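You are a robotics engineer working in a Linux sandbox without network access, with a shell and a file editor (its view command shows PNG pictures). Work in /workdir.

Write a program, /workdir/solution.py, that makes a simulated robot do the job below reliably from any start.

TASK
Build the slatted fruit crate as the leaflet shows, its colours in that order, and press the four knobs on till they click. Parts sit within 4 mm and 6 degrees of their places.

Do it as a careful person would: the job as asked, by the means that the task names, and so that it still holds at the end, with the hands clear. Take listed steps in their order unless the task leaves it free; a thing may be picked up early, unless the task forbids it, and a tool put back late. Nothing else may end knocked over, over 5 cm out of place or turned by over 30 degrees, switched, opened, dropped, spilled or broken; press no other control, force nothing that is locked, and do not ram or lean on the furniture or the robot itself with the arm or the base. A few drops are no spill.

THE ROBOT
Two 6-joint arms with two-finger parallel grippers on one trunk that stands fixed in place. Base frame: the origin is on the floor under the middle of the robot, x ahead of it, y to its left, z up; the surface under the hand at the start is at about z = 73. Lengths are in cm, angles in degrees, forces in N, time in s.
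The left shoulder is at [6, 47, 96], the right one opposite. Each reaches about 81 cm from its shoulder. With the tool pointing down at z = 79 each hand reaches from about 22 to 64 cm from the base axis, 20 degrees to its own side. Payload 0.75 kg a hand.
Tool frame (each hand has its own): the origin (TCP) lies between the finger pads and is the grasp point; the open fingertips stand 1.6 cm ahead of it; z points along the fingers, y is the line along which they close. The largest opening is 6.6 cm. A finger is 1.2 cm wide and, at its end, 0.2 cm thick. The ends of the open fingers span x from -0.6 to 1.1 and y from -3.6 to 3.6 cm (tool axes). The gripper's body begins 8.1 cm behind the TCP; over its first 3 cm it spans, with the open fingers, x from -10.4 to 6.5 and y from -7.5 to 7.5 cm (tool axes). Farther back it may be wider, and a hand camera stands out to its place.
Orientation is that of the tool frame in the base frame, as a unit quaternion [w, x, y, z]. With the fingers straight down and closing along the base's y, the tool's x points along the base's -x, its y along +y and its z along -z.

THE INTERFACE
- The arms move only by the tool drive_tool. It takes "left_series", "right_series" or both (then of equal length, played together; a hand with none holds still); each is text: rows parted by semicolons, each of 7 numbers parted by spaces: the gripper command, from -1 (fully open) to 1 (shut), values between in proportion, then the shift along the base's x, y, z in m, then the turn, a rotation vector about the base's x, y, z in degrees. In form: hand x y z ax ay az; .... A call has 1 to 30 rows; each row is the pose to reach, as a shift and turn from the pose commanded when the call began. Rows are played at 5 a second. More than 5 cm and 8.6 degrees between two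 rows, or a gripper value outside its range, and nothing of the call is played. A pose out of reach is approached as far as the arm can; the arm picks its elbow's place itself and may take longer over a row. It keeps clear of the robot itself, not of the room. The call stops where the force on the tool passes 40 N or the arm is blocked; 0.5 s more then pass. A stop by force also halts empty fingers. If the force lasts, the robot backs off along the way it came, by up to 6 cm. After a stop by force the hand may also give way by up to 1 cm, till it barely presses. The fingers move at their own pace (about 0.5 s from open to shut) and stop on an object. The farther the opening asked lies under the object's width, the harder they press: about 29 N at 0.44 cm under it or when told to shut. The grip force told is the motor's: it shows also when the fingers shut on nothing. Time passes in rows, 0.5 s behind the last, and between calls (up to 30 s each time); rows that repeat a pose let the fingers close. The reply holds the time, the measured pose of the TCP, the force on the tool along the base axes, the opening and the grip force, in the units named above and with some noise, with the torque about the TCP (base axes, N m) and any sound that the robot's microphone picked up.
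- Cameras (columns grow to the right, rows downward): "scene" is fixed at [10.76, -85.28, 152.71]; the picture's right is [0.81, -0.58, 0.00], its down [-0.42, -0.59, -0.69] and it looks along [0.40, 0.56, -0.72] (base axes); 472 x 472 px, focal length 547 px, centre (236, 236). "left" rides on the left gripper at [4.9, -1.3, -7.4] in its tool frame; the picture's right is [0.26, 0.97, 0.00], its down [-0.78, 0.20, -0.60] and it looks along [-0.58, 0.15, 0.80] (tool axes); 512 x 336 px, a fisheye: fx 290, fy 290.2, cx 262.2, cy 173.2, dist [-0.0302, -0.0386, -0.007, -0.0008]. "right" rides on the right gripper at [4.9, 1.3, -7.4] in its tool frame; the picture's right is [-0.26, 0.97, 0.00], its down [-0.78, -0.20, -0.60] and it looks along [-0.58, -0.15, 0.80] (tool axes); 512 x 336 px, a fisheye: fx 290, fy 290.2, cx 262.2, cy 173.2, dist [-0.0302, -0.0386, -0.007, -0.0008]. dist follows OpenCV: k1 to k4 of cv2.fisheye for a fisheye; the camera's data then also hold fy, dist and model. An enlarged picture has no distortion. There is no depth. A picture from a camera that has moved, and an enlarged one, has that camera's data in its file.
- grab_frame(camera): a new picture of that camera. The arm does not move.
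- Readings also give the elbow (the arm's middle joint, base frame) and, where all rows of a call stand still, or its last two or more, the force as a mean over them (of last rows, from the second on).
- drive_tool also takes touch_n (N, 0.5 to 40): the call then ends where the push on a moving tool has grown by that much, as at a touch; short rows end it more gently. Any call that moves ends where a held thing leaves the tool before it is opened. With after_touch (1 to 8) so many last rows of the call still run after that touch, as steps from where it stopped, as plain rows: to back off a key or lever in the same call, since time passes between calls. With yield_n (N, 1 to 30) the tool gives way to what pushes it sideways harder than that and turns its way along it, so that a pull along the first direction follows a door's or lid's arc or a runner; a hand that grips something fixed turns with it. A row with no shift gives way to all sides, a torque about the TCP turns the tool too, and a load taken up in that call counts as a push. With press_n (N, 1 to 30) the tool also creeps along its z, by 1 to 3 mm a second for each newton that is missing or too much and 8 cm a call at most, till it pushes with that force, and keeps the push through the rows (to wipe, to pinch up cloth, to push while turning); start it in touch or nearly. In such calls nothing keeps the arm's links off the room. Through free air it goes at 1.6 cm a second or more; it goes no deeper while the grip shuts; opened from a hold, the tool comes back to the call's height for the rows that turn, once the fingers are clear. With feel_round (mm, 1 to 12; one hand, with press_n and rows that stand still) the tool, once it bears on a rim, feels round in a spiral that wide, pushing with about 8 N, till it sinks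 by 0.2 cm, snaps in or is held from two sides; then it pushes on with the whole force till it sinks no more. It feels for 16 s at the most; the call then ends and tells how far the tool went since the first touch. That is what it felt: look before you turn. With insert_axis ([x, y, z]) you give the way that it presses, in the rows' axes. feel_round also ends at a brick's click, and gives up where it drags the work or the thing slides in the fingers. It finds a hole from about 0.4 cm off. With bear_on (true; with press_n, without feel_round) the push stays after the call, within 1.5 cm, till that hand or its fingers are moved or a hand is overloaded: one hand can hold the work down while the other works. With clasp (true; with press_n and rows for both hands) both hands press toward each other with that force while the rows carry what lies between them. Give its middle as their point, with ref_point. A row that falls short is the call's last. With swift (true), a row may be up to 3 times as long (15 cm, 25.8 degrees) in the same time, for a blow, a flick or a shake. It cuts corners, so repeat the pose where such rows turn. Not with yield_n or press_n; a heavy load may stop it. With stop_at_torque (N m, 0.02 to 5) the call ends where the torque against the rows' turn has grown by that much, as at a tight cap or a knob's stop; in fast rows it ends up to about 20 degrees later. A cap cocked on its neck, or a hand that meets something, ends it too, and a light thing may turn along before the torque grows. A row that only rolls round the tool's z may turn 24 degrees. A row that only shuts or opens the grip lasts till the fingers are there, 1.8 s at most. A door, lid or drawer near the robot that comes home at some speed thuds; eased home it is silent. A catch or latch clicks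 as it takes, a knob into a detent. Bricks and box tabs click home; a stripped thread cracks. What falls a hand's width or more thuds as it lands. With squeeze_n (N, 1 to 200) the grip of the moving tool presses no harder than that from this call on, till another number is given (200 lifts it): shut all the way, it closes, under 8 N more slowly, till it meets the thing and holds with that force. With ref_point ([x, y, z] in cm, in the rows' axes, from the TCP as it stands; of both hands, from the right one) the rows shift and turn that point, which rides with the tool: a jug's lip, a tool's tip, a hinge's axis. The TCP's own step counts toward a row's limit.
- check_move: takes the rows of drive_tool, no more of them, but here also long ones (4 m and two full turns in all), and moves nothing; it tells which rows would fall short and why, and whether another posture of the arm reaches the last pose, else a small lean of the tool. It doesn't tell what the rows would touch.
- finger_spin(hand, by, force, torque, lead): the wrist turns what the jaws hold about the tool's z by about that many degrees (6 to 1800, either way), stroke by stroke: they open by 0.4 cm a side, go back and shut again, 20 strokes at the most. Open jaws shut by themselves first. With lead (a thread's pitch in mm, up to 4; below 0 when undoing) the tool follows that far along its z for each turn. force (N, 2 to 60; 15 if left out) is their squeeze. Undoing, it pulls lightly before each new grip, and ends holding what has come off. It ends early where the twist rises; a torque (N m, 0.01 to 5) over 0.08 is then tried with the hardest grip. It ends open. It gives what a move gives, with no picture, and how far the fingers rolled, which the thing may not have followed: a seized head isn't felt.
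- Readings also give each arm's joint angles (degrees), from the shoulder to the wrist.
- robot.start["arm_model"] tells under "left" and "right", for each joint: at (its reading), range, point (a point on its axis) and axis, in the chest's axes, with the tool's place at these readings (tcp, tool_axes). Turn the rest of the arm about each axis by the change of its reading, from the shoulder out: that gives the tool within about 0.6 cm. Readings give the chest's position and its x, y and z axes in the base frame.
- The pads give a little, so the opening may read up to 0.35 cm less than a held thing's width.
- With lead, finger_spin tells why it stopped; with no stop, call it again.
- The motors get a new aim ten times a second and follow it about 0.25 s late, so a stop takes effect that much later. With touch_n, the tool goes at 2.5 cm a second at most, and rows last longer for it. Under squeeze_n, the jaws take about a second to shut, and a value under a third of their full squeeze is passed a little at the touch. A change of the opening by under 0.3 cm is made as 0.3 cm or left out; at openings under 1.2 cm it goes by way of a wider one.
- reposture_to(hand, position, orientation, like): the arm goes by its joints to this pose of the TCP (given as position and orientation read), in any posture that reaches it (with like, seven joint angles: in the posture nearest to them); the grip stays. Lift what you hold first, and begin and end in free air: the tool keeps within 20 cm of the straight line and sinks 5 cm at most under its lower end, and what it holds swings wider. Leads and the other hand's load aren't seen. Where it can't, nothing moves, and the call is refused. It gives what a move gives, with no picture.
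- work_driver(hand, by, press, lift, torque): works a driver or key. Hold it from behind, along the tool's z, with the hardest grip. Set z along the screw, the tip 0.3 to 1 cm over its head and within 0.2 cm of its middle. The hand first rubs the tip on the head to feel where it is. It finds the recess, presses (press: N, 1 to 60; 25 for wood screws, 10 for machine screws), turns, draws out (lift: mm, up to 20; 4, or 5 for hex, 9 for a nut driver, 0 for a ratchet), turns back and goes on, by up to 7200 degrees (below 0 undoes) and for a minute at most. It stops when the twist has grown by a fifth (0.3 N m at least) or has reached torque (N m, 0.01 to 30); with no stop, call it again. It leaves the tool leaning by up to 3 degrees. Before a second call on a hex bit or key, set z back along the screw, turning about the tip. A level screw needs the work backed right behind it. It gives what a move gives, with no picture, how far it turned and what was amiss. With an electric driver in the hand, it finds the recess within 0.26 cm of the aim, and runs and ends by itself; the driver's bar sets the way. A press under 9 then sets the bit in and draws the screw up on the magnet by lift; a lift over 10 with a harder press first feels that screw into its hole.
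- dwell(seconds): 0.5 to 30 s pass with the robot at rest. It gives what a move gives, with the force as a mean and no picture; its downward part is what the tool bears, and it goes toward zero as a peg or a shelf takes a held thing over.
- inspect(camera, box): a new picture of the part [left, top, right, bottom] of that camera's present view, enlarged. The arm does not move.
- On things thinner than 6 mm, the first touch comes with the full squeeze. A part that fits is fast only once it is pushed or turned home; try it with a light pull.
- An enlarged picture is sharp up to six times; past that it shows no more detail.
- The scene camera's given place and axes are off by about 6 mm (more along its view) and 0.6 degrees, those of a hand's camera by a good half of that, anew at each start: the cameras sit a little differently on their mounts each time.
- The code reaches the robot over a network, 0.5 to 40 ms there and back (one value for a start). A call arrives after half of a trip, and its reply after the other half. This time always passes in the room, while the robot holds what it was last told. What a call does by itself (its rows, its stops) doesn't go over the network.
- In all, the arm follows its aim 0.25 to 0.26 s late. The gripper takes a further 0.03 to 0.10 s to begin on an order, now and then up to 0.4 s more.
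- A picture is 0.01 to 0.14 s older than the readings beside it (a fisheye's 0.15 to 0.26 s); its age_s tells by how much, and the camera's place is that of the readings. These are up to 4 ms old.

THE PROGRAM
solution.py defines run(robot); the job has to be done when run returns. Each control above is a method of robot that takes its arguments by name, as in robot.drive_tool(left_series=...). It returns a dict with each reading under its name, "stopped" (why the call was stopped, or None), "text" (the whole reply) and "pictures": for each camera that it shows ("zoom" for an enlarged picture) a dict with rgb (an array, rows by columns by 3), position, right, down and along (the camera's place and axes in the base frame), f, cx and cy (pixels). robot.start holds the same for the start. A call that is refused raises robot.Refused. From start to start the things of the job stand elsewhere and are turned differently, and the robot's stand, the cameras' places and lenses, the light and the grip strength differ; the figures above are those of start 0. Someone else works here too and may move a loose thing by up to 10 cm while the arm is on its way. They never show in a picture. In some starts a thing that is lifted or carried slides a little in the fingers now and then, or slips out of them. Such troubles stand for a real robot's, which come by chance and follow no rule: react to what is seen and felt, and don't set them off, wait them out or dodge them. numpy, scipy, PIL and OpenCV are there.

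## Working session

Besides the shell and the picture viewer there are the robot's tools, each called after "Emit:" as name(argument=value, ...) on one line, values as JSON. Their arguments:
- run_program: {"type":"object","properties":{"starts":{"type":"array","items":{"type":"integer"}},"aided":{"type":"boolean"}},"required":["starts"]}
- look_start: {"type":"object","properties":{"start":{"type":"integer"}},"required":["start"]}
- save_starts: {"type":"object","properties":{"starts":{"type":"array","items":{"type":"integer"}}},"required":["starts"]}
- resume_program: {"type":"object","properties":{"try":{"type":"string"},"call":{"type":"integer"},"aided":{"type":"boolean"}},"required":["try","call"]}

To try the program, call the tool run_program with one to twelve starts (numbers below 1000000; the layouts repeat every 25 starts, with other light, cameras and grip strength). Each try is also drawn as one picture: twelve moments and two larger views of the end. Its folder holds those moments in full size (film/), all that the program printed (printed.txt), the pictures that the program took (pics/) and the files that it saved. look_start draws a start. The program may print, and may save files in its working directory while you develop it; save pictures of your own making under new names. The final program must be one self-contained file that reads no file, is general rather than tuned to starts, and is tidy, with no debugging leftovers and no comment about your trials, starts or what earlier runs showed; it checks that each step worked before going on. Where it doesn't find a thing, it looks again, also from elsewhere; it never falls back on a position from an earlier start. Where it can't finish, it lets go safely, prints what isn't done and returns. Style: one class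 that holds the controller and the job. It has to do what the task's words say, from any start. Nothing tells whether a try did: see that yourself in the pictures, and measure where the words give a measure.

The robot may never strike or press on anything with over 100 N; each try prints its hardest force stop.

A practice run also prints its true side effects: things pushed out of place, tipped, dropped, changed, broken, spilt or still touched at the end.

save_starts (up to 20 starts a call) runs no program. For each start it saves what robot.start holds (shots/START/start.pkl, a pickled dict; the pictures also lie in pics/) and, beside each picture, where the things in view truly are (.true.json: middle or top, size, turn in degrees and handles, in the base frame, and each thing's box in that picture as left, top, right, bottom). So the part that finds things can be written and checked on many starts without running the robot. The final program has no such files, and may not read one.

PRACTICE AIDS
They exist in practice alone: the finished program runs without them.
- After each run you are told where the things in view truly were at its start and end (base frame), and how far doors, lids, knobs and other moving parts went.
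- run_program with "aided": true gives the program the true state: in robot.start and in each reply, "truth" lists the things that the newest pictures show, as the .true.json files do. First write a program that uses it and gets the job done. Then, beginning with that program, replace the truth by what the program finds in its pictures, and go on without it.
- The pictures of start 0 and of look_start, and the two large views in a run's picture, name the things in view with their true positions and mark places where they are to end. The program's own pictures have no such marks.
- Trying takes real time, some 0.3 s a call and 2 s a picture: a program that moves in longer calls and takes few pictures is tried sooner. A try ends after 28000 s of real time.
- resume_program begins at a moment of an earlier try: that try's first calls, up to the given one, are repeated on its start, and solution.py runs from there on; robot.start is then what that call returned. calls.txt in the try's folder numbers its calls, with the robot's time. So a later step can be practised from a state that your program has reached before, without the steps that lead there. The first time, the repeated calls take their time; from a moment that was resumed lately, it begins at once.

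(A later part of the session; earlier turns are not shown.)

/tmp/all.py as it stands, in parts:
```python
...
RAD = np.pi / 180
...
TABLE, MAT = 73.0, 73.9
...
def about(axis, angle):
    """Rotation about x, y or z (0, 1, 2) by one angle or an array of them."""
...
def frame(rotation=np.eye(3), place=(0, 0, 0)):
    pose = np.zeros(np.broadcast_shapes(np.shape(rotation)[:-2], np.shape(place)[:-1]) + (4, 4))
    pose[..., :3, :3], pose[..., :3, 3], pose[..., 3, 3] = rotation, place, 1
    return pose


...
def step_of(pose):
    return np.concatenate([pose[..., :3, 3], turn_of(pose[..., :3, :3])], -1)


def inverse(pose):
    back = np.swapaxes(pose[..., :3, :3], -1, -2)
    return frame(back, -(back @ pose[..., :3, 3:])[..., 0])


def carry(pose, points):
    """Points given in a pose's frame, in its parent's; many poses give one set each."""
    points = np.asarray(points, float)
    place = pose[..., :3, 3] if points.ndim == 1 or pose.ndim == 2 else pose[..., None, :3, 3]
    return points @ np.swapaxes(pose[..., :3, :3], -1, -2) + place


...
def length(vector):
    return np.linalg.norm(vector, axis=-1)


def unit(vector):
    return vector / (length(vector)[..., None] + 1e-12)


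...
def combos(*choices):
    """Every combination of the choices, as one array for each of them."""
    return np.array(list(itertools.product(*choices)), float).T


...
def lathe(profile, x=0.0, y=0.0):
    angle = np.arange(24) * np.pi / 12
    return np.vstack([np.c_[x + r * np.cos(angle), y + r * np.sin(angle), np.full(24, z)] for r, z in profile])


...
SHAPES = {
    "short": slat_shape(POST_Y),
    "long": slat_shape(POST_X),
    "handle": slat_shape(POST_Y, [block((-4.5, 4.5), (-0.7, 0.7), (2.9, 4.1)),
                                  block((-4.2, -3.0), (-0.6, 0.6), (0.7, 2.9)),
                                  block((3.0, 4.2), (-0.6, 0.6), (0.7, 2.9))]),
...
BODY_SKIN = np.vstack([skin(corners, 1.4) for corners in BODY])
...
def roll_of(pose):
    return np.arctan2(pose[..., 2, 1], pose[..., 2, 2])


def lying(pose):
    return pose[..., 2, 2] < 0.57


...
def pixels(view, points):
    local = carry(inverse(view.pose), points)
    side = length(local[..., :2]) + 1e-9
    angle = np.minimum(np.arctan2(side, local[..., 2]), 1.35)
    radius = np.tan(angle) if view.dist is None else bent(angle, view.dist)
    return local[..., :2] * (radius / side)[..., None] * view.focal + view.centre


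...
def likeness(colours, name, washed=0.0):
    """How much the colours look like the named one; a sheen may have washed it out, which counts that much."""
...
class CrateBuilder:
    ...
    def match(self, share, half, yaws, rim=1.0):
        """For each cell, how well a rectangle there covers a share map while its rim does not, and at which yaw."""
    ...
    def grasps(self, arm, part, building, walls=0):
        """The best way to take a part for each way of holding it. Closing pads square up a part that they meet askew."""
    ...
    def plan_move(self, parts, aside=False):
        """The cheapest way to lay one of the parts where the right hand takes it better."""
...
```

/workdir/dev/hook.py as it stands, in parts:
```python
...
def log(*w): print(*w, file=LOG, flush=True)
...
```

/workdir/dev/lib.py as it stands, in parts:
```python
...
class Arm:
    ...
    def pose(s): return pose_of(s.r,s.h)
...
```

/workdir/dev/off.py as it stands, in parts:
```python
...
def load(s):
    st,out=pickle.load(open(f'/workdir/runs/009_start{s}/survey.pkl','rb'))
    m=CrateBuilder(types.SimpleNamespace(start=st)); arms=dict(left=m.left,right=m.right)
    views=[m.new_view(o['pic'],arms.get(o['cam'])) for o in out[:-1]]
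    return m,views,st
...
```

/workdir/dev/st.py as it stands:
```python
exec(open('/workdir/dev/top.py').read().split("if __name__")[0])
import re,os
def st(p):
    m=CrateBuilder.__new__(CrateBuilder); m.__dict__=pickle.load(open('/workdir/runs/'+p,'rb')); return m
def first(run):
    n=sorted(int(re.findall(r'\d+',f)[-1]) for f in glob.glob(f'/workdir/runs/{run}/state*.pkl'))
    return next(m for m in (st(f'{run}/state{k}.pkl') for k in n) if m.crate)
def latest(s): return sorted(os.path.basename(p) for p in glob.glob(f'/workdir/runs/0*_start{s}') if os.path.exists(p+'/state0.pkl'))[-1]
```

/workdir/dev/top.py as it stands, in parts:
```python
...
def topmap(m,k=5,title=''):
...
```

```bash
cd /workdir; sed -n '/^\[352 t/,/SETBACK/p' runs/018_start12/log.txt | cut -c1-140; sed -n '/^\[592 t.*pick/,/SETBACK/p' runs/018_start15/log.txt | cut -c1-140;  sed -n '/^\[100 t.*pick/,/SETBACK/p' runs/018_start12/log.txt | cut -c1-140; sed -n '/^\[88 t.*pick/,/SETBACK/p' runs/018_start18/log.txt | cut -c1-140; grep -h "pick" runs/01[58]*/log.txt | awk '{c=$NF; if (c>6) print}' | cut -c1-130
```

```text
[352 t407] settle long blue 
   miss [ 0.   -0.05  0.07  0.   -0.06  0.01]
[352 t407] pick left long blue [66.3   7.1  74.62] roll 0 z [ 0.45 -0.44 -0.78] off 8.7 cost 11.7
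     lead z 108.00 err [0.4  0.02 0.79] [ 0.74 -0.35 -0.15] F [5.4 1.8 2.9]
     lead z 82.09 err [-0.42  0.29 -1.85] [ 0.81  1.78 -0.2 ] F [-15.5   6.5   2.6]
   fit#55 long loose q 0.94 n 53 d [-0.01 -0.07 -0.12  0.37  0.03  0.08]
     lead z 79.67 err [ 0.   -0.04  0.14] [0.21 0.08 0.19] F [-9.6  5.   4.4]
     lead z 78.27 err [ 0.23 -0.1   0.28] [-0.5  -0.54 -0.11] F [0.2 0.1 3.4]
     lead z 77.37 err [-0.1  -0.02 -0.1 ] [ 0.37 -0.03 -0.31] F [ 3.7 -1.2  3.1]
     lead z 76.87 err [-0.06  0.07 -0.21] [0.03 0.27 0.29] F [-3.5 -0.1  4.3]
     lead z 76.57 err [-0.02  0.03  0.02] [-0.19  0.01  0.07] F [-4.8  2.3  3.7]
     lead z 76.47 err [0.01 0.01 0.07] [-0.02  0.32 -0.14] F [-18.    6.5   5.3]
   sink -> 0.07
   grip 0 1.29 33.1
[363] SETBACK the fingers missed the blue long part pick<move<complete<work<build<main<run<<module><_run_code<_run_module_
[592 t676] pick left long blue [69.67 19.03 74.65] roll 0 z [ 0.39 -0.49 -0.78] off 8.7 cost 10.8
     lead z 108.00 err [ 0.43 -0.02  0.83] [-0.2  -0.86  0.02] F [7.9 2.4 5.6]
     lead z 82.08 err [-0.57  0.07 -1.57] [ 0.29  1.62 -0.17] F [-17.7   2.3   3.9]
   fit#69 long loose q 0.87 n 63 d [-0.05 -0.12 -0.09  0.02 -0.03 -0.31]
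     lead z 79.69 err [-0.07 -0.04 -0.03] [-0.28  0.34 -0.3 ] F [-18.5   2.8   4.7]
     lead z 78.29 err [ 0.19 -0.17  0.28] [ 0.03 -0.51  0.2 ] F [0.2 1.6 3.5]
     lead z 77.39 err [-0.06  0.05 -0.23] [-0.06  0.19 -0.14] F [-6.7  1.3  3.6]
     lead z 76.89 err [-0.09 -0.05 -0.17] [-0.06  0.19 -0.16] F [-17.7   3.5   5.1]
     lead z 76.59 err [ 0.01 -0.08  0.11] [-0.11 -0.1   0.09] F [-18.9   3.5   5.6]
     lead z 76.49 err [0.07 0.03 0.21] [-0.05 -0.26  0.04] F [-14.8  -0.2   6. ]
   sink -> 0.21
   grip 0 1.32 28.8
[603] SETBACK the fingers missed the blue long part pick<move<complete<work<build<main<run<<module><_run_code<_run_module_
[100 t140] pick right knob red [ 35.77 -25.58  75.11] roll 0 z [ 0.  0. -1.] off 0.4 cost 2.9
     lead z 81.56 err [ 0.08 -0.15  0.26] [ 0.4   0.96 -0.11] F [1.  2.1 4. ]
   fit#6 knob loose q 0.90 n 27 d [-0.02  0.06 -0.12  0.53  0.13 -0.17]
     lead z 79.14 err [-0.05  0.09  0.22] [ 0.06 -0.08 -0.07] F [3.4 0.7 4. ]
     lead z 77.74 err [ 0.    0.09 -0.17] [ 0.03 -0.11  0.04] F [0.7 2.2 4.8]
     lead z 76.84 err [ 0.07 -0.09  0.02] [ 0.06 -0.07  0.08] F [3.  1.9 4.4]
     lead z 76.34 err [-0.2  -0.03 -0.08] [-0.13  0.41 -0.35] F [1.9 0.5 4.5]
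     lead z 76.04 err [-0.07 -0.14 -0.03] [-0.02  0.2   0.13] F [-5.7 -2.5  3.8]
     lead z 75.94 err [-0.09 -0.09 -0.06] [-0.12  0.2   0.13] F [-7.1 -6.   4.3]
   sink -> -0.06
   grip 0 0.0 25.4
[111] SETBACK the fingers missed the red knob part pick<move<place_crate<work<build<main<run<<module><_run_code<_run_modu
[88 t99] pick right knob red [ 33.84 -21.66  75.02] roll 0 z [ 0.  0. -1.] off -0.3 cost 2.7
     lead z 81.47 err [ 0.04 -0.27  0.69] [ 1.05  0.99 -0.1 ] F [3.  3.2 4.4]
   fit#0 knob loose q 0.85 n 32 d [-0.15  0.05 -0.16  0.39  0.06  0.04]
     lead z 79.01 err [-0.12  0.1   0.12] [0.13 0.12 0.04] F [3.1 2.8 5. ]
     lead z 77.61 err [ 0.05 -0.03  0.04] [-0.05  0.03  0.11] F [2.7 2.1 5.6]
     lead z 76.71 err [-0.04  0.07  0.01] [-0.07  0.02  0.09] F [2.6 2.4 5.2]
     lead z 76.21 err [-0.03  0.02 -0.06] [ 0.19 -0.23 -0.08] F [1.7 3.  4. ]
     lead z 75.91 err [-0.15 -0.12 -0.06] [-0.15  0.15 -0.19] F [-3.  -3.1  3.5]
     lead z 75.81 err [-0.03 -0.05 -0.13] [-0.19  0.05 -0.08] F [-3.6 -3.7  4. ]
   sink -> -0.13
   grip 0 0.0 14.0
[99] SETBACK the fingers missed the red knob part pick<move<place_crate<work<build<main<run<<module><_run_code<_run_modu
[170 t207] pick right knob red [ 25.51 -11.77  74.36] roll 111 z [ 0.  0. -1.] off 0.0 cost 19.6
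[1228 t1219] pick right knob red [ 38.52 -65.09  74.29] roll 111 z [ 0.  0. -1.] off 0.0 cost 14.0
[300] SETBACK the fingers missed the blue long part pick<move<complete<work<build<main<run<<module><_run_code<_run_module_
[415 t473] pick left long blue [60.08 15.64 74.58] roll 1 z [ 0.11 -0.74 -0.67] off 8.7 cost 7.0
[985] SETBACK the fingers missed the teal handle part pick<move<complete<work<build<main<run<<module><_run_code<_run_module_
[1047] SETBACK the fingers missed the teal handle part pick<move<complete<work<build<main<run<<module><_run_code<_run_module_
[1141] SETBACK the fingers missed the teal handle part pick<move<complete<work<build<main<run<<module><_run_code<_run_module_
[1235] SETBACK the fingers missed the teal handle part pick<move<complete<work<build<main<run<<module><_run_code<_run_module_
[1329] SETBACK the fingers missed the teal handle part pick<move<complete<work<build<main<run<<module><_run_code<_run_module_
[1853 t2064] pick right handle teal [ 38.03 -37.69  75.05] roll -95 z [ 0.24  0.42 -0.88] off -1.5 cost 6.6
[1860] SETBACK the fingers missed the teal handle part pick<move<complete<work<build<main<run<<module><_run_code<_run_module_
[154 t190] pick right short wood [ 43.9  -25.18  74.6 ] roll -0 z [ 0.  0. -1.] off 0.4 cost 6.5
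[157] SETBACK the wood short part is not where it should be confirm<pick<move<place_crate<work<build<main<run<<module><_run_code<_
[209 t257] pick right short wood [ 47.88 -33.14  74.6 ] roll -0 z [ 0.  0. -1.] off 0.4 cost 6.6
[378 t431] pick right short wood [ 59.34 -36.59  74.59] roll 0 z [ 0.41 -0.   -0.91] off -3.2 cost 9.3
[998 t1010] pick right short wood [ 70.28 -13.8   74.59] roll -1 z [ 0.48  0.41 -0.78] off -6.3 cost 9.5
[1031] SETBACK the right arm stopped in row 3 (right hand): the held thing left the tool; the commanded pose is now the measured o
[130] SETBACK the fingers missed the wood short part pick<move<place_crate<work<build<main<run<<module><_run_code<_run_modu
[261 t344] pick right short wood [ 47.11 -19.46  74.59] roll 0 z [ 0.  0. -1.] off -2.6 cost 6.9
[309 t387] pick right knob red [ 30.95 -10.65  74.3 ] roll 86 z [ 0.  0. -1.] off 0.0 cost 21.2
[927] SETBACK the fingers missed the wood short part pick<move<complete<work<build<main<run<<module><_run_code<_run_module_
[370] SETBACK the blue long part is not where it should be confirm<pick<move<complete<work<build<main<run<<module><_run_code<_run
[1253] SETBACK the red knob part is not where it should be confirm<pick<complete<work<build<main<run<<module><_run_code<_run_modu
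[1321 t1367] pick right knob red [ 44.78 -40.46  75.17] roll 88 z [ 0.  0. -1.] off 0.0 cost 14.0
[1346 t1390] pick right knob red [ 42.98 -37.97  75.29] roll 87 z [ 0.  0. -1.] off 0.0 cost 13.9
[277 t291] pick left long blue [65.79  6.16 74.6 ] roll 0 z [ 0.34 -0.49 -0.8 ] off 8.6 cost 7.3
[384] SETBACK the wood short part is not where it should be confirm<pick<complete<work<build<main<run<<module><_run_code<_run_modu
[113] SETBACK the wood short part is not where it should be confirm<pick<move<place_crate<work<build<main<run<<module><_run_code<_
[910 t920] pick right handle teal [ 68.64 -54.2   74.21] roll 97 z [ 0.23  0.11 -0.97] off -6.8 cost 16.5
[932 t945] pick right handle teal [ 42.89 -40.87  74.99] roll 96 z [ 0.  0. -1.] off 5.8 cost 15.0
[954 t965] pick right handle teal [ 43.06 -41.1   75.07] roll 96 z [ 0.03 -0.13 -0.99] off 5.8 cost 14.9
[976 t984] pick right handle teal [ 43.   -40.92  75.06] roll 95 z [ 0.  0. -1.] off 5.8 cost 14.9
[998 t1003] pick right handle teal [ 42.9  -41.01  75.06] roll 95 z [ 0.  0. -1.] off 5.8 cost 14.9
[1020 t1021] pick right handle teal [ 42.98 -40.76  75.06] roll 95 z [ 0.  0. -1.] off 5.8 cost 14.9
[1042 t1040] pick right handle teal [ 43.34 -40.88  75.07] roll 95 z [ 0.  0. -1.] off 5.8 cost 14.9
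[1053] SETBACK the right arm stopped in row 4 (right hand): the held thing left the tool; the commanded pose is now the measured o
[1107 t1112] pick right handle teal [ 42.52 -40.74  75.06] roll -95 z [ 0.  0. -1.] off -5.8 cost 14.9
[1129 t1145] pick right handle teal [ 42.92 -40.91  75.05] roll -95 z [ 0.  0. -1.] off -5.8 cost 14.9
[1151 t1163] pick right handle teal [ 43.   -40.85  75.06] roll -96 z [ 0.04 -0.13 -0.99] off -5.8 cost 14.9
[1173 t1183] pick right handle teal [ 42.88 -40.97  75.05] roll -96 z [ 0.04 -0.13 -0.99] off -5.8 cost 14.9
[1195 t1202] pick right handle teal [ 42.66 -40.79  75.01] roll -97 z [-0.36 -0.23 -0.9 ] off 7.1 cost 15.3
[1217 t1222] pick right handle teal [ 43.16 -40.86  75.01] roll -97 z [-0.21 -0.14 -0.97] off 6.9 cost 15.1
[1239 t1240] pick right handle teal [ 43.32 -40.82  75.05] roll -99 z [-0.21 -0.14 -0.97] off 6.8 cost 15.1
[1261 t1259] pick right handle teal [ 42.76 -40.91  75.16] roll -100 z [-0.21 -0.13 -0.97] off 6.8 cost 15.1
[1283 t1278] pick right handle teal [ 43.09 -40.93  75.24] roll -101 z [-0.21 -0.13 -0.97] off 6.8 cost 15.2
[1305 t1297] pick right handle teal [ 42.9  -41.14  75.34] roll -103 z [-0.21 -0.14 -0.97] off 6.8 cost 15.3
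[1327 t1316] pick right handle teal [ 43.08 -41.1   75.46] roll -104 z [-0.21 -0.27 -0.94] off 6.8 cost 15.3
[1349 t1334] pick right handle teal [ 43.05 -40.96  75.52] roll -106 z [-0.22 -0.26 -0.94] off 6.8 cost 15.2
[1371 t1352] pick right handle teal [ 42.89 -41.03  75.63] roll -107 z [-0.21 -0.27 -0.94] off 6.8 cost 15.2
[1393 t1372] pick right handle teal [ 42.96 -40.98  75.72] roll -108 z [-0.08 -0.26 -0.96] off 5.8 cost 15.1
[1396] SETBACK the teal handle part is not where it should be confirm<pick<move<complete<work<build<main<run<<module><_run_code<_r
[111] SETBACK the fingers missed the red knob part pick<move<place_crate<work<build<main<run<<module><_run_code<_run_modu
[352 t407] pick left long blue [66.3   7.1  74.62] roll 0 z [ 0.45 -0.44 -0.78] off 8.7 cost 11.7
[363] SETBACK the fingers missed the blue long part pick<move<complete<work<build<main<run<<module><_run_code<_run_module_
[114] SETBACK the red knob part is not where it should be confirm<pick<move<place_crate<work<build<main<run<<module><_run_code<_
[330 t390] pick right short wood [ 22.23 -10.66  74.33] roll -18 z [-0.14  0.02 -0.99] off 5.9 cost 9.5
[178 t221] pick right short wood [ 43.27 -21.93  74.61] roll -0 z [ 0.21  0.   -0.98] off 0.2 cost 18.2
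[549] SETBACK the right arm stopped in row 4 (right hand): the held thing left the tool; the commanded pose is now the measured on
[192 t236] pick right short wood [ 43.   -23.79  74.61] roll 0 z [ 0.  0. -1.] off 0.4 cost 6.3
[393 t437] pick right short wood [ 42.87 -40.62  74.61] roll 0 z [ 0.21 -0.   -0.98] off 0.1 cost 6.8
[419] SETBACK the blue long part is not where it should be confirm<pick<move<complete<work<build<main<run<<module><_run_code<_run
[592 t676] pick left long blue [69.67 19.03 74.65] roll 0 z [ 0.39 -0.49 -0.78] off 8.7 cost 10.8
[603] SETBACK the fingers missed the blue long part pick<move<complete<work<build<main<run<<module><_run_code<_run_module_
[954 t1207] pick left long blue [71.57 25.85 73.71] roll -0 z [ 0.38 -0.45 -0.81] off 8.8 cost 9.6
[139] SETBACK the red knob part is not where it should be confirm<pick<move<place_crate<work<build<main<run<<module><_run_code<_
[99] SETBACK the fingers missed the red knob part pick<move<place_crate<work<build<main<run<<module><_run_code<_run_modu
[131] SETBACK the wood short part is not where it should be confirm<pick<move<place_crate<work<build<main<run<<module><_run_code<_
[1767] SETBACK the red knob part is not where it should be confirm<pick<complete<work<build<main<run<<module><_run_code<_run_modu
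[148 t190] pick left long pink [44.47 -0.14 74.6 ] roll 0 z [ 0.05 -0.4  -0.91] off 0.2 cost 6.8
[1331 t1324] pick right knob red [39.38 -4.21 75.12] roll 86 z [ 0.  0. -1.] off 0.0 cost 17.7
[1356 t1350] pick right knob red [ 44.85 -45.24  75.04] roll 86 z [ 0.  0. -1.] off 0.0 cost 14.1
[1381 t1375] pick right knob red [ 44.19 -45.48  75.07] roll 88 z [ 0.  0. -1.] off 0.0 cost 14.1
[263 t298] pick right long blue [42.67 15.34 74.62] roll -1 z [ 0.02  0.41 -0.91] off -9.0 cost 6.8
[287] SETBACK the blue long part is not where it should be confirm<pick<complete<work<build<main<run<<module><_run_code<_run_modu
[750 t930] pick right long blue [ 42.23 -65.1   74.75] roll 19 z [-0.17  0.22 -0.96] off 3.9 cost 8.8
[753] SETBACK the blue long part is not where it should be confirm<pick<move<make_room<work<build<main<run<<module><_run_code<_ru
[856 t1089] pick right long blue [ 42.54 -65.34  74.46] roll -24 z [ 0.  0. -1.] off 4.8 cost 6.4
[983] SETBACK the blue long part is not where it should be confirm<pick<move<make_room<work<build<main<run<<module><_run_code<_ru
[1089] SETBACK the blue long part is not where it should be confirm<pick<move<make_room<work<build<main<run<<module><_run_code<_ru
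[1237] SETBACK the blue long part is not where it should be confirm<pick<move<complete<work<build<main<run<<module><_run_code<_run
[1306 t1754] pick right long blue [ 42.78 -62.91  73.98] roll 8 z [ 0.18  0.21 -0.96] off -8.3 cost 10.9
[2747 t3533] pick right short wood [ 22.82 -51.22  74.61] roll 0 z [-0.16 -0.45 -0.88] off -1.9 cost 10.9
[189 t242] pick right short wood [ 47.11 -19.48  74.6 ] roll 0 z [ 0.  0. -1.] off -2.6 cost 6.6
[237 t290] pick right knob red [ 30.97 -10.65  74.28] roll 88 z [ 0.  0. -1.] off 0.0 cost 21.2
```

```bash
cd /workdir; grep -v "^  " runs/018_start11/log.txt | cut -c1-150 | sed -n '/^\[1393/,$p' | head -24; cat > /tmp/a.py <<'E'
exec(open('/workdir/dev/st.py').read())
m=st('018_start11/state1107.pkl')
p=next(p for p in m.parts if p.kind=='handle' and p.state=='loose'); print(p.pose)
g=m.grasps(m.right,p,False)
for t,h,c,o in zip(g.tools,g.holds,g.cost,g.opening): print(t[:3,2], inverse(h)[:3,3], inverse(h)[:3,2], '%.1f %.1f'%(c,o))
cv2.imwrite('/tmp/m.png',topmap(m)[...,::-1])
E
OMP_NUM_THREADS=1 timeout 300 python /tmp/a.py | head -70
```

```text
[1393 t1372] pick right handle teal [ 42.96 -40.98  75.72] roll -108 z [-0.08 -0.26 -0.96] off 5.8 cost 15.1
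[1396] SETBACK the teal handle part is not where it should be confirm<pick<move<complete<work<build<main<run<<module><_run_code<_run
[1396 t1380] recover
[1482 t1481] survey 18 mat [ 47.33 -14.67] crate [ 39.33 -21.04] minq 0.69 built 13
[1482 t1481] pick right handle teal [ 43.   -40.99  75.08] roll 96 z [-0.37  0.17 -0.91] off -0.9 cost 3.0
[1495 t1509] put [ 46.18 -37.85  75.79] [-0.43  0.02 -0.9 ]
[1504 t1518] pick right handle teal [ 44.72 -41.11  75.07] roll 97 z [-0.39  0.11 -0.91] off -0.9 cost 0.9
[1517 t1528] put [ 46.45 -37.9   75.79] [-0.43  0.02 -0.9 ]
[1526 t1537] pick right handle teal [ 44.59 -40.93  75.07] roll 97 z [-0.39  0.11 -0.91] off -0.9 cost 0.9
[1539 t1548] put [ 54.44 -46.09  78.66] [ 0.3   0.9  -0.31]
[1550 t1560] pick right handle teal [ 53.35 -45.77  74.57] roll 3 z [ 0.  0. -1.] off 3.5 cost 0.5
[1563 t1572] thread [ 9.8   0.   11.15]
[1584 t1595] settle handle teal 
[1584 t1595] pick right knob red [ 55.17 -32.01  75.01] roll 0 z [ 0.  0. -1.] off 0.2 cost 0.0
[1600 t1613] thread [ 9.8  6.8 13.2]
[1625 t1632] settle knob red 
[1625 t1632] press knob 0 22
[1645 t1646] pick right knob red [35.87 -2.02 75.03] roll 0 z [ 0.  0. -1.] off -0.3 cost 0.0
[1660 t1659] thread [-9.8 -6.8 13.2]
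[1681 t1676] settle knob red 
[1681 t1676] press knob 0 22
[1701 t1690] pick right knob red [ 41.32 -57.39  74.12] roll 0 z [ 0.  0. -1.] off -0.1 cost 0.0
[1716 t1702] thread [ 9.8 -6.8 13.2]
[1737 t1719] settle knob red 
[[  0.97   0.02  -0.24  42.52]
 [  0.24  -0.09   0.97 -40.74]
 [  0.    -1.    -0.09  75.06]
 [  0.     0.     0.     1.  ]]
[ 0.  0. -1.] [-5.78 -1.05  0.  ] [-0.  1. -0.] 0.8 4.0
[ 0.17  0.18 -0.97] [-6.02 -1.19  0.  ] [0.21 0.98 0.  ] 2.7 4.3
[-0.2  -0.05 -0.98] [-5.57 -0.94  0.  ] [-0.21  0.98 -0.  ] 1.2 2.9
[ 0.33  0.27 -0.9 ] [-6.32 -1.3  -0.  ] [0.41 0.91 0.  ] 3.9 4.5
[-0.43  0.03 -0.9 ] [-5.34 -0.89  0.  ] [-0.41  0.91 -0.  ] 1.9 3.2
[ 0.45  0.39 -0.8 ] [-6.65 -1.34 -0.  ] [0.59 0.81 0.  ] 4.3 5.1
[-0.61  0.16 -0.78] [-4.87 -1.12  0.  ] [-0.59  0.81 -0.  ] 5.5 5.1
[ 0.45  0.6  -0.66] [-6.96 -1.25 -0.  ] [0.74 0.67 0.  ] 6.9 6.2
[-0.07  0.27 -0.96] [ 5.78 -1.19 -0.  ] [-0.  1. -0.] 2.6 3.5
[-0.24  0.05 -0.97] [ 6.02 -1.19 -0.  ] [-0.21  0.98 -0.  ] 3.0 4.4
[ 0.17  0.18 -0.97] [ 5.56 -1.01 -0.  ] [0.21 0.98 0.  ] 2.1 4.3
[-0.41 -0.11 -0.9 ] [ 6.32 -1.31  0.  ] [-0.41  0.91 -0.  ] 3.2 4.8
[ 0.33  0.34 -0.88] [ 5.23 -1.15 -0.  ] [0.41 0.91 0.  ] 3.5 3.5
[-0.59 -0.09 -0.8 ] [ 6.66 -1.34  0.  ] [-0.59  0.81 -0.  ] 3.7 4.9
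[ 0.46  0.43 -0.78] [ 4.87 -1.12 -0.  ] [0.59 0.81 0.  ] 5.4 5.1
[-0.68  0.32 -0.66] [ 6.94 -1.23  0.  ] [-0.74  0.67 -0.  ] 7.3 6.2
[-0.03  0.14 -0.99] [ 6.62 -1.05  0.  ] [-0.  1. -0.] 1.4 4.3
[ 0.17  0.18 -0.97] [ 6.38 -1.17  0.  ] [0.21 0.98 0.  ] 1.6 4.3
[-0.23  0.08 -0.97] [ 6.85 -1.01  0.  ] [-0.21  0.98 -0.  ] 1.6 4.3
[ 0.33  0.34 -0.88] [ 6.01 -1.48 -0.  ] [0.41 0.91 0.  ] 3.3 3.5
[-0.39 -0.1  -0.91] [ 7.01 -0.79  0.  ] [-0.41  0.91 -0.  ] 1.2 4.0
[ 0.52  0.36 -0.78] [ 5.64 -1.49 -0.  ] [0.59 0.81 0.  ] 3.7 3.5
[-0.57 -0.14 -0.81] [ 7.16 -0.6   0.  ] [-0.59  0.81 -0.  ] 1.8 4.0
[ 0.68  0.36 -0.64] [ 5.13 -1.54 -0.  ] [0.74 0.67 0.  ] 5.9 4.7
[ 0.03 -0.14 -0.99] [-6.62 -1.05 -0.  ] [-0.  1. -0.] 1.9 4.3
[-0.23  0.08 -0.97] [-6.37 -1.2  -0.  ] [-0.21  0.98 -0.  ] 2.6 4.3
[ 0.17  0.18 -0.97] [-6.85 -1.03 -0.  ] [0.21 0.98 0.  ] 2.9 4.3
[-0.42 -0.03 -0.9 ] [-6.08 -1.3   0.  ] [-0.41  0.91 -0.  ] 3.3 4.4
[ 0.46 -0.15 -0.88] [-7.18 -1.18 -0.  ] [0.41 0.91 0.  ] 3.4 3.5
[-0.62  0.08 -0.78] [-5.62 -1.51  0.  ] [-0.59  0.81 -0.  ] 4.5 3.5
[ 0.4   0.45 -0.8 ] [-7.37 -0.9  -0.  ] [0.59 0.81 0.  ] 4.5 6.1
[-0.77  0.   -0.64] [-5.11 -1.54  0.  ] [-0.74  0.67 -0.  ] 6.6 4.7
```

View /tmp/m.png

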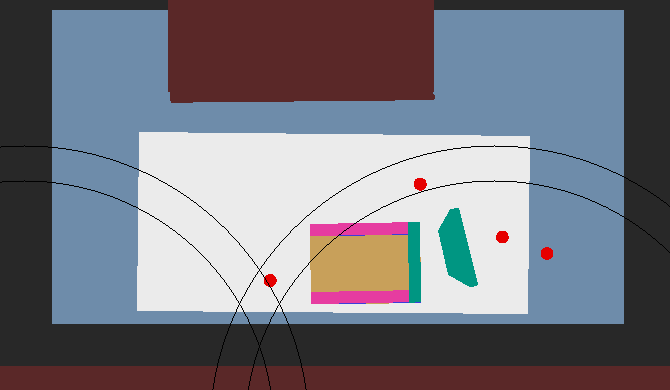

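```bash
cd /workdir; sed -n '/^\[1482 t.*pick/,/^\[1563/p' runs/018_start11/log.txt | grep -E "fit#|pick|put|grip|sink" | cut -c1-130; cat > /tmp/a.py <<'E'
exec(open('/workdir/dev/st.py').read())
F=pickle.load(open('/workdir/runs/018_start11/fits.pkl','rb'))
m=st('018_start11/state1482.pkl'); p=next(p for p in m.parts if p.kind=='handle' and p.state=='loose')
pl=m.plan_move([p]); print('plan',pl.cost,step_of(pl.hold), pl.goal[:3,3], roll_of(pl.goal)/RAD)
for i,f in list(enumerate(F)):
    if f['kind']=='handle' and f['things'][f['me']].state=='held' and len(F)-i<75 if f['me'] is not None else 0:
        hold=inverse(f['views'][0].tool)@f['out'][0]
        if not lying(f['out'][0]): continue
        out=[]
        for lean in (16,20,24,28):
            for sg in (1,-1):
                g=frame(about(0,sg*lean*RAD),[45,-45,MAT]); g[2,3]-=(SHAPES['handle'].corners@g[2,:3]).min()
                t=g@inverse(hold)
                if t[2,2]<0.1: out.append('%.2f'%(carry(t,BODY_SKIN)[:,2].min()-MAT))
        print(i,step_of(hold),out)
E
OMP_NUM_THREADS=1 timeout 300 python /tmp/a.py | tail -12
```

```text
[1482 t1481] pick right handle teal [ 43.   -40.99  75.08] roll 96 z [-0.37  0.17 -0.91] off -0.9 cost 3.0
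   fit#294 handle loose q 0.75 n 108 d [ 0.04 -0.02 -0.02  0.25 -0.05  0.03]
   sink -> -0.09
   grip 0 1.09 33.4
   fit#295 handle held q 0.66 n 36 d [-0.11  0.17  0.08  0.27  0.16 -0.83]
   fit#296 handle held q 0.33 n 40 d [ 0.33  0.16  0.07  0.39  0.04 -0.42]
   fit#297 handle held q 0.47 n 36 d [-0.82  0.15  0.08  0.62  0.19 -0.6 ]
   fit#298 handle held q 0.64 n 37 d [-0.11  0.18  0.08  0.28  0.31  4.84]
   fit#299 handle held q 0.31 n 44 d [0.31 0.14 0.09 0.43 0.31 4.84]
   fit#300 handle held q 0.47 n 36 d [-0.82  0.21  0.08  0.55  0.44  4.79]
   fit#301 handle held q 0.63 n 36 d [-0.11  0.14  0.07  0.32 -0.12 -6.05]
   fit#302 handle held q 0.64 n 36 d [ 0.88  0.15  0.07  0.35 -0.07 -6.16]
   fit#303 handle held q 0.47 n 36 d [-0.83  0.09  0.06  0.46 -0.23 -5.77]
   fit#304 handle held q 0.66 n 36 d [-0.11  0.19  0.09  0.23  0.56 11.27]
   fit#305 handle held q 0.41 n 43 d [ 0.66  0.18  0.1   0.25  0.7  10.95]
   fit#306 handle held q 0.44 n 38 d [-0.83  0.29  0.1   0.39  0.75 10.78]
   fit#307 handle held q 0.60 n 35 d [ -0.11   0.09   0.05   0.19  -0.57 -12.06]
   fit#308 handle held q 0.58 n 36 d [  0.89   0.1    0.05   0.24  -0.51 -12.16]
   fit#309 handle held q 0.14 n 32 d [ -0.36  -0.13   0.02   0.27  -0.96 -11.27]
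[1495 t1509] put [ 46.18 -37.85  75.79] [-0.43  0.02 -0.9 ]
   sink -> 0.10
   grip 2.6 2.58 0.1
   fit#310 handle loose q 0.73 n 89 d [-0.24 -0.01 -0.05  0.29 -0.87  0.17]
[1504 t1518] pick right handle teal [ 44.72 -41.11  75.07] roll 97 z [-0.39  0.11 -0.91] off -0.9 cost 0.9
   fit#311 handle loose q 0.74 n 95 d [ 0.02 -0.02  0.01  0.02  0.01  0.01]
   sink -> -0.01
   grip 0 1.11 33.0
   fit#312 handle held q 0.71 n 39 d [ 0.14  0.05  0.08  0.34  0.27 -1.09]
   fit#313 handle held q 0.31 n 47 d [ 0.51  0.03  0.07  0.35  0.01 -0.56]
   fit#314 handle held q 0.49 n 37 d [-0.48  0.    0.06  0.21  0.05 -0.66]
   fit#315 handle held q 0.71 n 39 d [0.15 0.1  0.09 0.38 0.49 4.28]
   fit#316 handle held q 0.31 n 53 d [-0.65 -0.07  0.09  0.07  0.43  4.37]
   fit#317 handle held q 0.71 n 39 d [-0.85  0.1   0.09  0.37  0.47  4.31]
   fit#318 handle held q 0.68 n 40 d [ 0.12 -0.    0.07  0.37  0.06 -6.53]
   fit#319 handle held q 0.33 n 46 d [ 0.53  0.    0.04  0.33 -0.45 -5.56]
   fit#320 handle held q 0.49 n 37 d [-0.52 -0.11  0.04  0.14 -0.34 -5.74]
   fit#321 handle held q 0.70 n 39 d [ 0.16  0.16  0.09  0.4   0.76 10.68]
   fit#322 handle held q 0.31 n 52 d [-0.6  -0.13  0.13  0.11  0.99  9.84]
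   fit#323 handle held q 0.70 n 39 d [-0.83  0.15  0.09  0.37  0.72 10.7 ]
   fit#324 handle held q 0.59 n 41 d [  0.08  -0.06   0.07   0.43  -0.24 -12.63]
   fit#325 handle held q 0.64 n 40 d [  1.08  -0.05   0.07   0.39  -0.15 -12.81]
   fit#326 handle held q 0.44 n 39 d [-0.62 -0.25  0.05  0.91 -0.75 -9.65]
[1517 t1528] put [ 46.45 -37.9   75.79] [-0.43  0.02 -0.9 ]
   sink -> -0.07
   grip 2.6 2.57 0.1
   fit#327 handle loose q 0.78 n 100 d [-0.07  0.01  0.09  0.23 -0.2   0.08]
[1526 t1537] pick right handle teal [ 44.59 -40.93  75.07] roll 97 z [-0.39  0.11 -0.91] off -0.9 cost 0.9
   fit#328 handle loose q 0.72 n 103 d [ 0.01 -0.04 -0.01 -0.09 -0.   -0.03]
   sink -> -0.02
   grip 0 1.16 32.8
   fit#329 handle held q 0.72 n 39 d [ 0.12  0.02  0.08  0.07  0.36 -1.3 ]
   fit#330 handle held q 0.31 n 49 d [ 0.47  0.    0.07  0.32 -0.02 -0.56]
   fit#331 handle held q 0.48 n 41 d [-0.49 -0.03  0.05  0.14  0.01 -0.69]
   fit#332 handle held q 0.72 n 39 d [0.13 0.08 0.1  0.21 0.64 4.15]
   fit#333 handle held q 0.26 n 56 d [ 0.18 -0.02  0.08  0.16  0.35  4.41]
   fit#334 handle held q 0.69 n 40 d [-0.86  0.07  0.09  0.17  0.58  4.19]
   fit#335 handle held q 0.69 n 40 d [ 0.1  -0.03  0.07 -0.01  0.07 -6.67]
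   fit#336 handle held q 0.31 n 45 d [ 0.29  0.    0.04  0.08 -0.47 -5.66]
   fit#337 handle held q 0.48 n 37 d [-0.53 -0.11  0.05  0.25 -0.2  -6.05]
   fit#338 handle held q 0.70 n 40 d [ 0.15  0.14  0.11  0.37  0.92 10.52]
   fit#339 handle held q 0.25 n 58 d [ 0.14 -0.01  0.12  0.19  0.89  9.94]
   fit#340 handle held q 0.70 n 40 d [-0.85  0.13  0.1   0.36  0.9  10.55]
   fit#341 handle held q 0.61 n 42 d [  0.06  -0.09   0.06  -0.08  -0.21 -12.93]
   fit#342 handle held q 0.63 n 42 d [  1.06  -0.09   0.06  -0.03  -0.26 -12.84]
   fit#343 handle held q 0.54 n 41 d [ -0.93  -0.15   0.04   0.16  -0.46 -12.  ]
[1539 t1548] put [ 54.44 -46.09  78.66] [ 0.3   0.9  -0.31]
   sink -> 0.11
   grip 2.6 2.58 0.0
   grip 4.2 4.18 0.1
   fit#344 handle loose q 0.69 n 92 d [-0.09  0.3  -0.03  3.25  0.16  0.26]
   fit#345 handle loose q 0.69 n 92 d [ 0.7   0.3  -0.03  3.21  0.14  0.32]
   fit#346 handle loose q 0.15 n 83 d [0.33 0.33 0.   3.15 0.04 0.29]
   fit#347 handle loose q 0.16 n 88 d [ 0.15  0.33  0.01  3.01 -0.02  0.2 ]
   fit#348 handle loose q 0.15 n 82 d [-0.66  0.33 -0.    3.2   0.03  0.3 ]
[1550 t1560] pick right handle teal [ 53.35 -45.77  74.57] roll 3 z [ 0.  0. -1.] off 3.5 cost 0.5
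   fit#349 handle loose q 0.88 n 84 d [-0.11  0.06 -0.09 -2.43  0.03  0.2 ]
   sink -> 0.11
   grip 0 2.08 32.9
   fit#350 handle held q 0.90 n 57 d [ 0.02 -0.17  0.23  0.99  0.43  0.47]
332 [ 0.55 -3.4   1.3  -1.54 -0.34 -0.36] ['-1.18', '-0.58', '0.02', '0.62']
333 [-0.32 -3.42  0.91 -1.54 -0.35 -0.35] ['-1.11', '-0.51', '0.10', '0.70']
334 [ 0.55 -3.41  1.31 -1.54 -0.34 -0.36] ['-1.16', '-0.56', '0.04', '0.64']
335 [ 0.54 -3.43  1.36 -1.54 -0.34 -0.34] ['-1.01', '-0.40', '0.21', '0.82']
336 [-0.21 -3.46  1.08 -1.55 -0.33 -0.32] ['-0.91', '-0.29', '0.33', '0.95']
337 [ 0.87 -3.45  1.55 -1.54 -0.33 -0.33] ['-0.97', '-0.36', '0.26', '0.88']
338 [ 0.56 -3.39  1.27 -1.53 -0.35 -0.37] ['-1.27', '-0.68', '-0.08', '0.51']
339 [-0.33 -3.38  0.79 -1.53 -0.36 -0.38] ['-1.27', '-0.68', '-0.09', '0.50']
340 [ 0.56 -3.4   1.28 -1.53 -0.35 -0.37] ['-1.27', '-0.67', '-0.07', '0.52']
341 [ 0.54 -3.44  1.39 -1.55 -0.33 -0.32] ['-0.94', '-0.32', '0.30', '0.92']
342 [ 0.53 -3.44  1.39 -1.55 -0.33 -0.32] ['-0.93', '-0.32', '0.30', '0.92']
343 [ 0.54 -3.46  1.45 -1.55 -0.32 -0.31] ['-0.89', '-0.26', '0.37', '0.99']
```

```bash
cd /workdir; sed -n '/^\[263 t/,/SETBACK/p' runs/018_start21/log.txt | cut -c1-330 | head -24; grep -h '!reply' runs/018*/log.txt | sed -E 's/[0-9.-]+/N/g' | cut -c1-260 | sort | uniq -c | sort -rn | head -20
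```

```text
[263 t298] settle short wood 
   miss [ 0.    0.07 -0.26  0.    0.01  0.01]
[263 t298] pick right long blue [42.67 15.34 74.62] roll -1 z [ 0.02  0.41 -0.91] off -9.0 cost 6.8
     lead z 81.76 err [-0.09 -0.11 -0.21] [-2.8  -0.18 -1.01] F [3.5 4.6 3.8]
   fit#27 long loose q 0.94 n 57 d [-0.13  0.07 -0.12  0.8  -0.06  0.19]
     lead z 79.32 err [ 0.14 -0.1   0.23] [-0.43 -0.23 -0.22] F [3.5 6.  2.2]
     lead z 77.92 err [-0.1  -0.06 -0.05] [0.02 0.68 0.2 ] F [-2.9 -1.3  3.5]
     lead z 77.02 err [0.03 0.11 0.25] [ 0.28 -0.35  0.16] F [4.  4.2 4.1]
     lead z 76.52 err [-0.1  -0.03 -0.06] [-0.14 -0.08  0.1 ] F [-3.8 -4.7  3.6]
     lead z 76.22 err [ 0.14 -0.22 -0.36] [-0.19  0.18 -0.02] F [-15.  -18.4   3.2]
     lead z 76.12 err [-0.14 -0.13 -0.52] [-0.2   0.34 -0.01] F [ 9.7 13.  -6. ]
   sink -> -0.52
   grip 0 2.08 31.0
     lead z 79.61 err [-0.06 -0.02 -0.87] [-1.07  0.85  0.06] F [-1.1 -2.6 -7.1]
   fit#28 long held q 0.77 n 41 d [ 0.04 -0.09 -0.08 -0.26  0.51 -0.06]
[276 t312] put [ 49.08 -65.07  74.91] [-0.42 -0.   -0.91]
   !reply {'right hand out of reach, approached as far as the arm can': 'row 11 (row 11: the arm is stretched; short by 3.1 cm and 4.0 degrees)'}
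     lead z 78.41 err [ 4.84 51.45 21.44] [ -1.89 -15.64 -65.94] F [-8.2 -4.5 -1.9]
     lead z 76.71 err [-0.57 -0.19  2.05] [ 2.19 -0.21 -0.89] F [ 7.6 -2.   2.2]
     lead z 75.81 err [-0.76  0.22 -0.48] [0.54 1.58 0.69] F [-18.1   6.   15.5]
   sink -> 0.42
   grip 3.5 3.5 0.4
     lead z 80.17 err [-0.39  0.13 -1.17] [0.39 1.01 0.3 ] F [ 9.4 -1.8 -6. ]
   fit#29 long loose q 0.63 n 60 d [ 0.3   0.24  0.01 -0.31 -0.01  5.04]
     42    !reply {'heard': 'snap'}
      2    !reply {'stopped in row N (right hand)': 'the held thing left the tool; the commanded pose is now the measured one'}
      2    !reply {'right hand out of reach, approached as far as the arm can': 'row N (row N: the arm is stretched; short by N cm and N degrees)'}
```

```bash
cd /workdir; cat > dev/knobdata.py <<'E'
# collects the close views of all studies in the logs
exec(open('/workdir/dev/st.py').read())
out=[]
for run in sorted(glob.glob('/workdir/runs/01[58]_start*')):
    if not os.path.exists(run+'/fits.pkl'): continue
    F=pickle.load(open(run+'/fits.pkl','rb')); group=[]; seen=set()
    for l in open(run+'/log.txt'):
        m=re.match(r'\s+fit#(\d+) knob loose',l)
        if m:
            f=F[int(m.group(1))]
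            if f['reaches']==(0.3,0.2) and not any(f['views'][0] is v for v in group): group.append(f['views'][0]); last=f
        elif ' study ' in l:
            key=(last['pose'][:2,3].round(0).tobytes()) if group else None
            if group and key not in seen:
                seen.add(key)
                for v in group: v.arm=None
                out.append(dict(name=run[-11:].strip('/')+l.split()[0],views=group,pose=last['pose'],balance=last['balance']))
            group=[]
pickle.dump(out,open('/tmp/knobs.pkl','wb')); print(len(out),[len(o['views']) for o in out])
E
OMP_NUM_THREADS=1 timeout 500 python dev/knobdata.py
```

```text
23 [4, 4, 4, 4, 4, 2, 4, 4, 3, 4, 2, 4, 2, 2, 2, 4, 4, 4, 4, 3, 4, 4, 4]
```

```bash
cd /workdir; cat > /tmp/or.py <<'E'
exec(open('/workdir/dev/st.py').read())
def red_outline(m, view, place):
    red = likeness(view.rgb * m.balance[view.camera], "red") > 0.4
    count, label, stats, middles = cv2.connectedComponentsWithStats(np.uint8(red))
    scale = view.focal[0] / length(place - view.pose[:3, 3])
    off = length(middles - pixels(view, place)) + 1e6 * (stats[:, 4] < scale ** 2)
    return cv2.convexHull(np.argwhere(label == 1 + off[1:].argmin())[:, ::-1].astype(np.int32))[:, 0], scale
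spin, roll = combos(range(0, 360, 8), range(0, 181, 7))
TURNS = about(2, spin * RAD) @ about(0, roll * RAD)
WAYS = about(2, np.arange(24) * np.pi / 12)[:, :2, 0]
def orient(m, place, views, v=False):
    total = 0; keep=[]
    for view in views:
        outline, scale = red_outline(m, view, place)
        poses = frame(TURNS, place)
        misfit = ((outline @ WAYS.T).max(0) - (pixels(view, carry(poses, SHAPES["knob"].corners)) @ WAYS.T).max(1)) / scale
        shift = misfit @ WAYS / 12
        misfit -= shift @ WAYS.T + misfit.mean(1, keepdims=True)
        shade = cv2.GaussianBlur(np.log(view.rgb[..., 0].astype(np.float32) + 10), (0, 0), 0.02 * scale)
        inside = cv2.distanceTransform(cv2.fillConvexPoly(np.zeros(shade.shape, np.uint8), outline, 1), cv2.DIST_L2, 3) > 0.1 * scale
        edges = np.hypot(*np.gradient(shade)) * inside * scale
        edges = cv2.dilate(edges.astype(np.float32), np.ones(2 * (int(0.14 * scale),)))
        rim = pixels(view, carry(poses, lathe([(0.5, -1.12)]))) + scale * shift[:, None]
        bore = np.percentile(cv2.remap(edges, rim.astype(np.float32), None, cv2.INTER_LINEAR), 30, axis=1)
        facing = np.clip((TURNS[:, :, 2] @ unit(place - view.pose[:3, 3]) - 0.2) / 0.3, 0, 1)
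        sil = np.log1p((misfit / 0.03) ** 2).mean(1)
        total = total - sil + 0.5 * facing * np.clip(np.log(bore / 1.5 + 1e-3), -1.5, 1.5)
        keep.append((rim, sil, bore, facing, outline))
    k = total.argmax(); far = TURNS[:, :, 2] @ TURNS[k, :, 2] < 0.7
    return k, total[k] - total[far].max(), keep
D=pickle.load(open('/tmp/knobs.pkl','rb')); rows=[]
m=CrateBuilder.__new__(CrateBuilder)
for d in D:
    m.balance=d['balance']; t0=time.time()
    k,margin,keep=orient(m,d['pose'][:3,3],d['views'])
    print(d['name'],'old',d['pose'][:3,2],'new',TURNS[k,:,2],'roll',roll[k],'margin %.2f'%margin,' '.join('%.2f/%.1f/%.1f'%(s[k],b[k],f[k]) for _,s,b,f,_ in keep),'%.1fs'%(time.time()-t0))
    tiles=[]
    for view,(rim,s,b,f,o) in zip(d['views'],keep):
        im=view.rgb.copy(); cv2.polylines(im,[o],True,(0,255,255),1); cv2.polylines(im,[np.int32(rim[k])],True,(0,255,0) if f[k]>0 else (0,0,255),3)
        h=im.shape[0]; tiles.append(cv2.resize(im[h//8:-h//8,h//8:-h//8],(130,130),interpolation=cv2.INTER_AREA))
    cv2.putText(tiles[0],str(len(rows)),(2,12),0,.45,(255,255,0),1)
    rows.append(np.hstack(tiles+[0*tiles[0]]*(4-len(tiles))))
rows+=[0*rows[0]]*(-len(rows)%3)
cv2.imwrite('/tmp/m.png',np.vstack([np.hstack(rows[i:i+3]) for i in range(0,len(rows),3)])[...,::-1])
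E
OMP_NUM_THREADS=1 timeout 500 python /tmp/or.py | cut -c1-200
```

```text
015_start0[104 old [-0.8  -0.52 -0.31] new [-0.77 -0.52 -0.37] roll 112.0 margin 2.53 0.37/0.0/0.0 0.37/0.1/0.0 0.44/0.0/0.1 0.48/3.8/1.0 0.3s
015_start0[348 old [-0.8   0.49 -0.34] new [-0.8   0.46 -0.37] roll 112.0 margin 1.66 0.58/0.0/0.0 0.77/0.0/0.2 0.71/4.3/1.0 0.40/2.0/1.0 0.2s
015_start5[104 old [-0.95 -0.32  0.07] new [-0.95 -0.31 -0.02] roll 91.0 margin 2.69 0.24/0.3/0.0 0.25/0.3/0.0 0.26/0.4/0.0 0.17/4.5/0.8 0.3s
015_start5[122 old [-0.99  0.12  0.08] new [-0.99  0.1  -0.02] roll 91.0 margin 3.07 0.33/0.4/0.0 0.20/0.5/0.0 0.14/3.7/0.6 0.27/3.4/1.0 0.3s
015_start5[805 old [0.87 0.49 0.01] new [ 0.87  0.5  -0.02] roll 91.0 margin 2.64 0.29/2.6/0.5 0.30/3.2/0.9 0.22/0.0/0.0 0.27/0.5/0.0 0.3s
015_start6[96 old [ 0.99 -0.06  0.11] new [-0.99  0.1  -0.02] roll 91.0 margin 1.41 0.28/1.3/0.2 0.37/4.0/1.0 0.2s
015_start6[235 old [-0.97  0.06  0.23] new [-0.38  0.39 -0.84] roll 147.0 margin 2.98 0.59/6.0/1.0 0.40/7.5/1.0 0.32/8.0/1.0 0.24/5.1/1.0 0.4s
015_start6[1321 old [0.51 0.86 0.05] new [0.47 0.88 0.1 ] roll 84.0 margin 2.27 0.29/0.0/0.0 0.72/5.2/0.6 0.40/0.0/0.1 0.28/0.3/0.0 0.3s
018_start12[100 old [0. 0. 1.] new [0. 0. 1.] roll 0.0 margin 1.46 0.47/0.7/0.0 0.38/0.6/0.0 0.33/0.7/0.0 0.3s
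018_start12[430 old [0. 0. 1.] new [-0.12 -0.02  0.99] roll 7.0 margin 2.48 0.25/0.7/0.0 0.23/0.9/0.0 0.28/0.4/0.0 0.48/0.7/0.0 0.4s
018_start13[174 old [0. 0. 1.] new [-0.12  0.01  0.99] roll 7.0 margin 1.00 0.29/0.9/0.0 0.33/0.9/0.0 0.2s
018_start15[104 old [-0.98  0.21  0.02] new [-0.97  0.24 -0.02] roll 91.0 margin 2.36 0.36/0.3/0.0 0.37/0.3/0.0 0.28/2.8/0.4 0.37/3.6/1.0 0.3s
018_start19[96 old [0. 0. 1.] new [ 0.08 -0.09  0.99] roll 7.0 margin 0.78 0.34/0.7/0.0 0.39/0.8/0.0 0.1s
018_start19[105 old [0.99 0.15 0.07] new [-1.   -0.03 -0.02] roll 91.0 margin 1.03 0.40/4.2/1.0 0.36/1.0/0.0 0.1s
018_start19[1170 old [-1.   -0.07  0.04] new [-1.   -0.03 -0.02] roll 91.0 margin 1.13 0.44/4.6/1.0 0.32/0.0/0.0 0.1s
018_start19[1393 old [0. 0. 1.] new [ 0.15 -0.52 -0.84] roll 147.0 margin 1.95 0.69/10.4/1.0 0.64/5.2/1.0 0.45/2.6/1.0 0.33/3.5/1.0 0.3s
018_start19[1555 old [0. 0. 1.] new [ 0.49 -0.24 -0.84] roll 147.0 margin 2.45 0.32/12.0/1.0 0.57/10.1/1.0 0.40/4.6/1.0 0.34/3.6/0.9 0.3s
018_start19[1735 old [0.66 0.71 0.25] new [ 0.11  0.53 -0.84] roll 147.0 margin 1.49 0.39/11.3/1.0 0.41/12.1/1.0 0.47/3.8/1.0 0.30/2.5/1.0 0.3s
018_start20[104 old [0. 0. 1.] new [-0.08  0.02 -1.  ] roll 175.0 margin 1.98 0.48/10.0/1.0 0.57/7.9/1.0 0.26/4.7/1.0 0.51/1.9/1.0 0.2s
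018_start20[1249 old [-0.02 -1.    0.07] new [ 0.   -0.99  0.1 ] roll 84.0 margin 2.47 0.28/0.4/0.0 0.15/0.5/0.0 0.36/5.0/0.6 0.2s
018_start21[528 old [0. 0. 1.] new [0.44 0.61 0.66] roll 49.0 margin 0.27 1.75/1.1/0.0 1.16/2.1/0.0 0.62/1.1/0.0 1.09/0.6/0.0 0.3s
018_start5[104 old [-0.95 -0.3   0.03] new [-0.95 -0.31 -0.02] roll 91.0 margin 2.67 0.25/0.3/0.0 0.27/0.3/0.0 0.24/0.3/0.0 0.18/4.4/0.8 0.3s
018_start5[122 old [-0.99  0.11  0.04] new [-0.99  0.1  -0.02] roll 91.0 margin 2.94 0.28/0.4/0.0 0.23/0.5/0.0 0.17/3.7/0.6 0.28/3.2/1.0 0.3s
```

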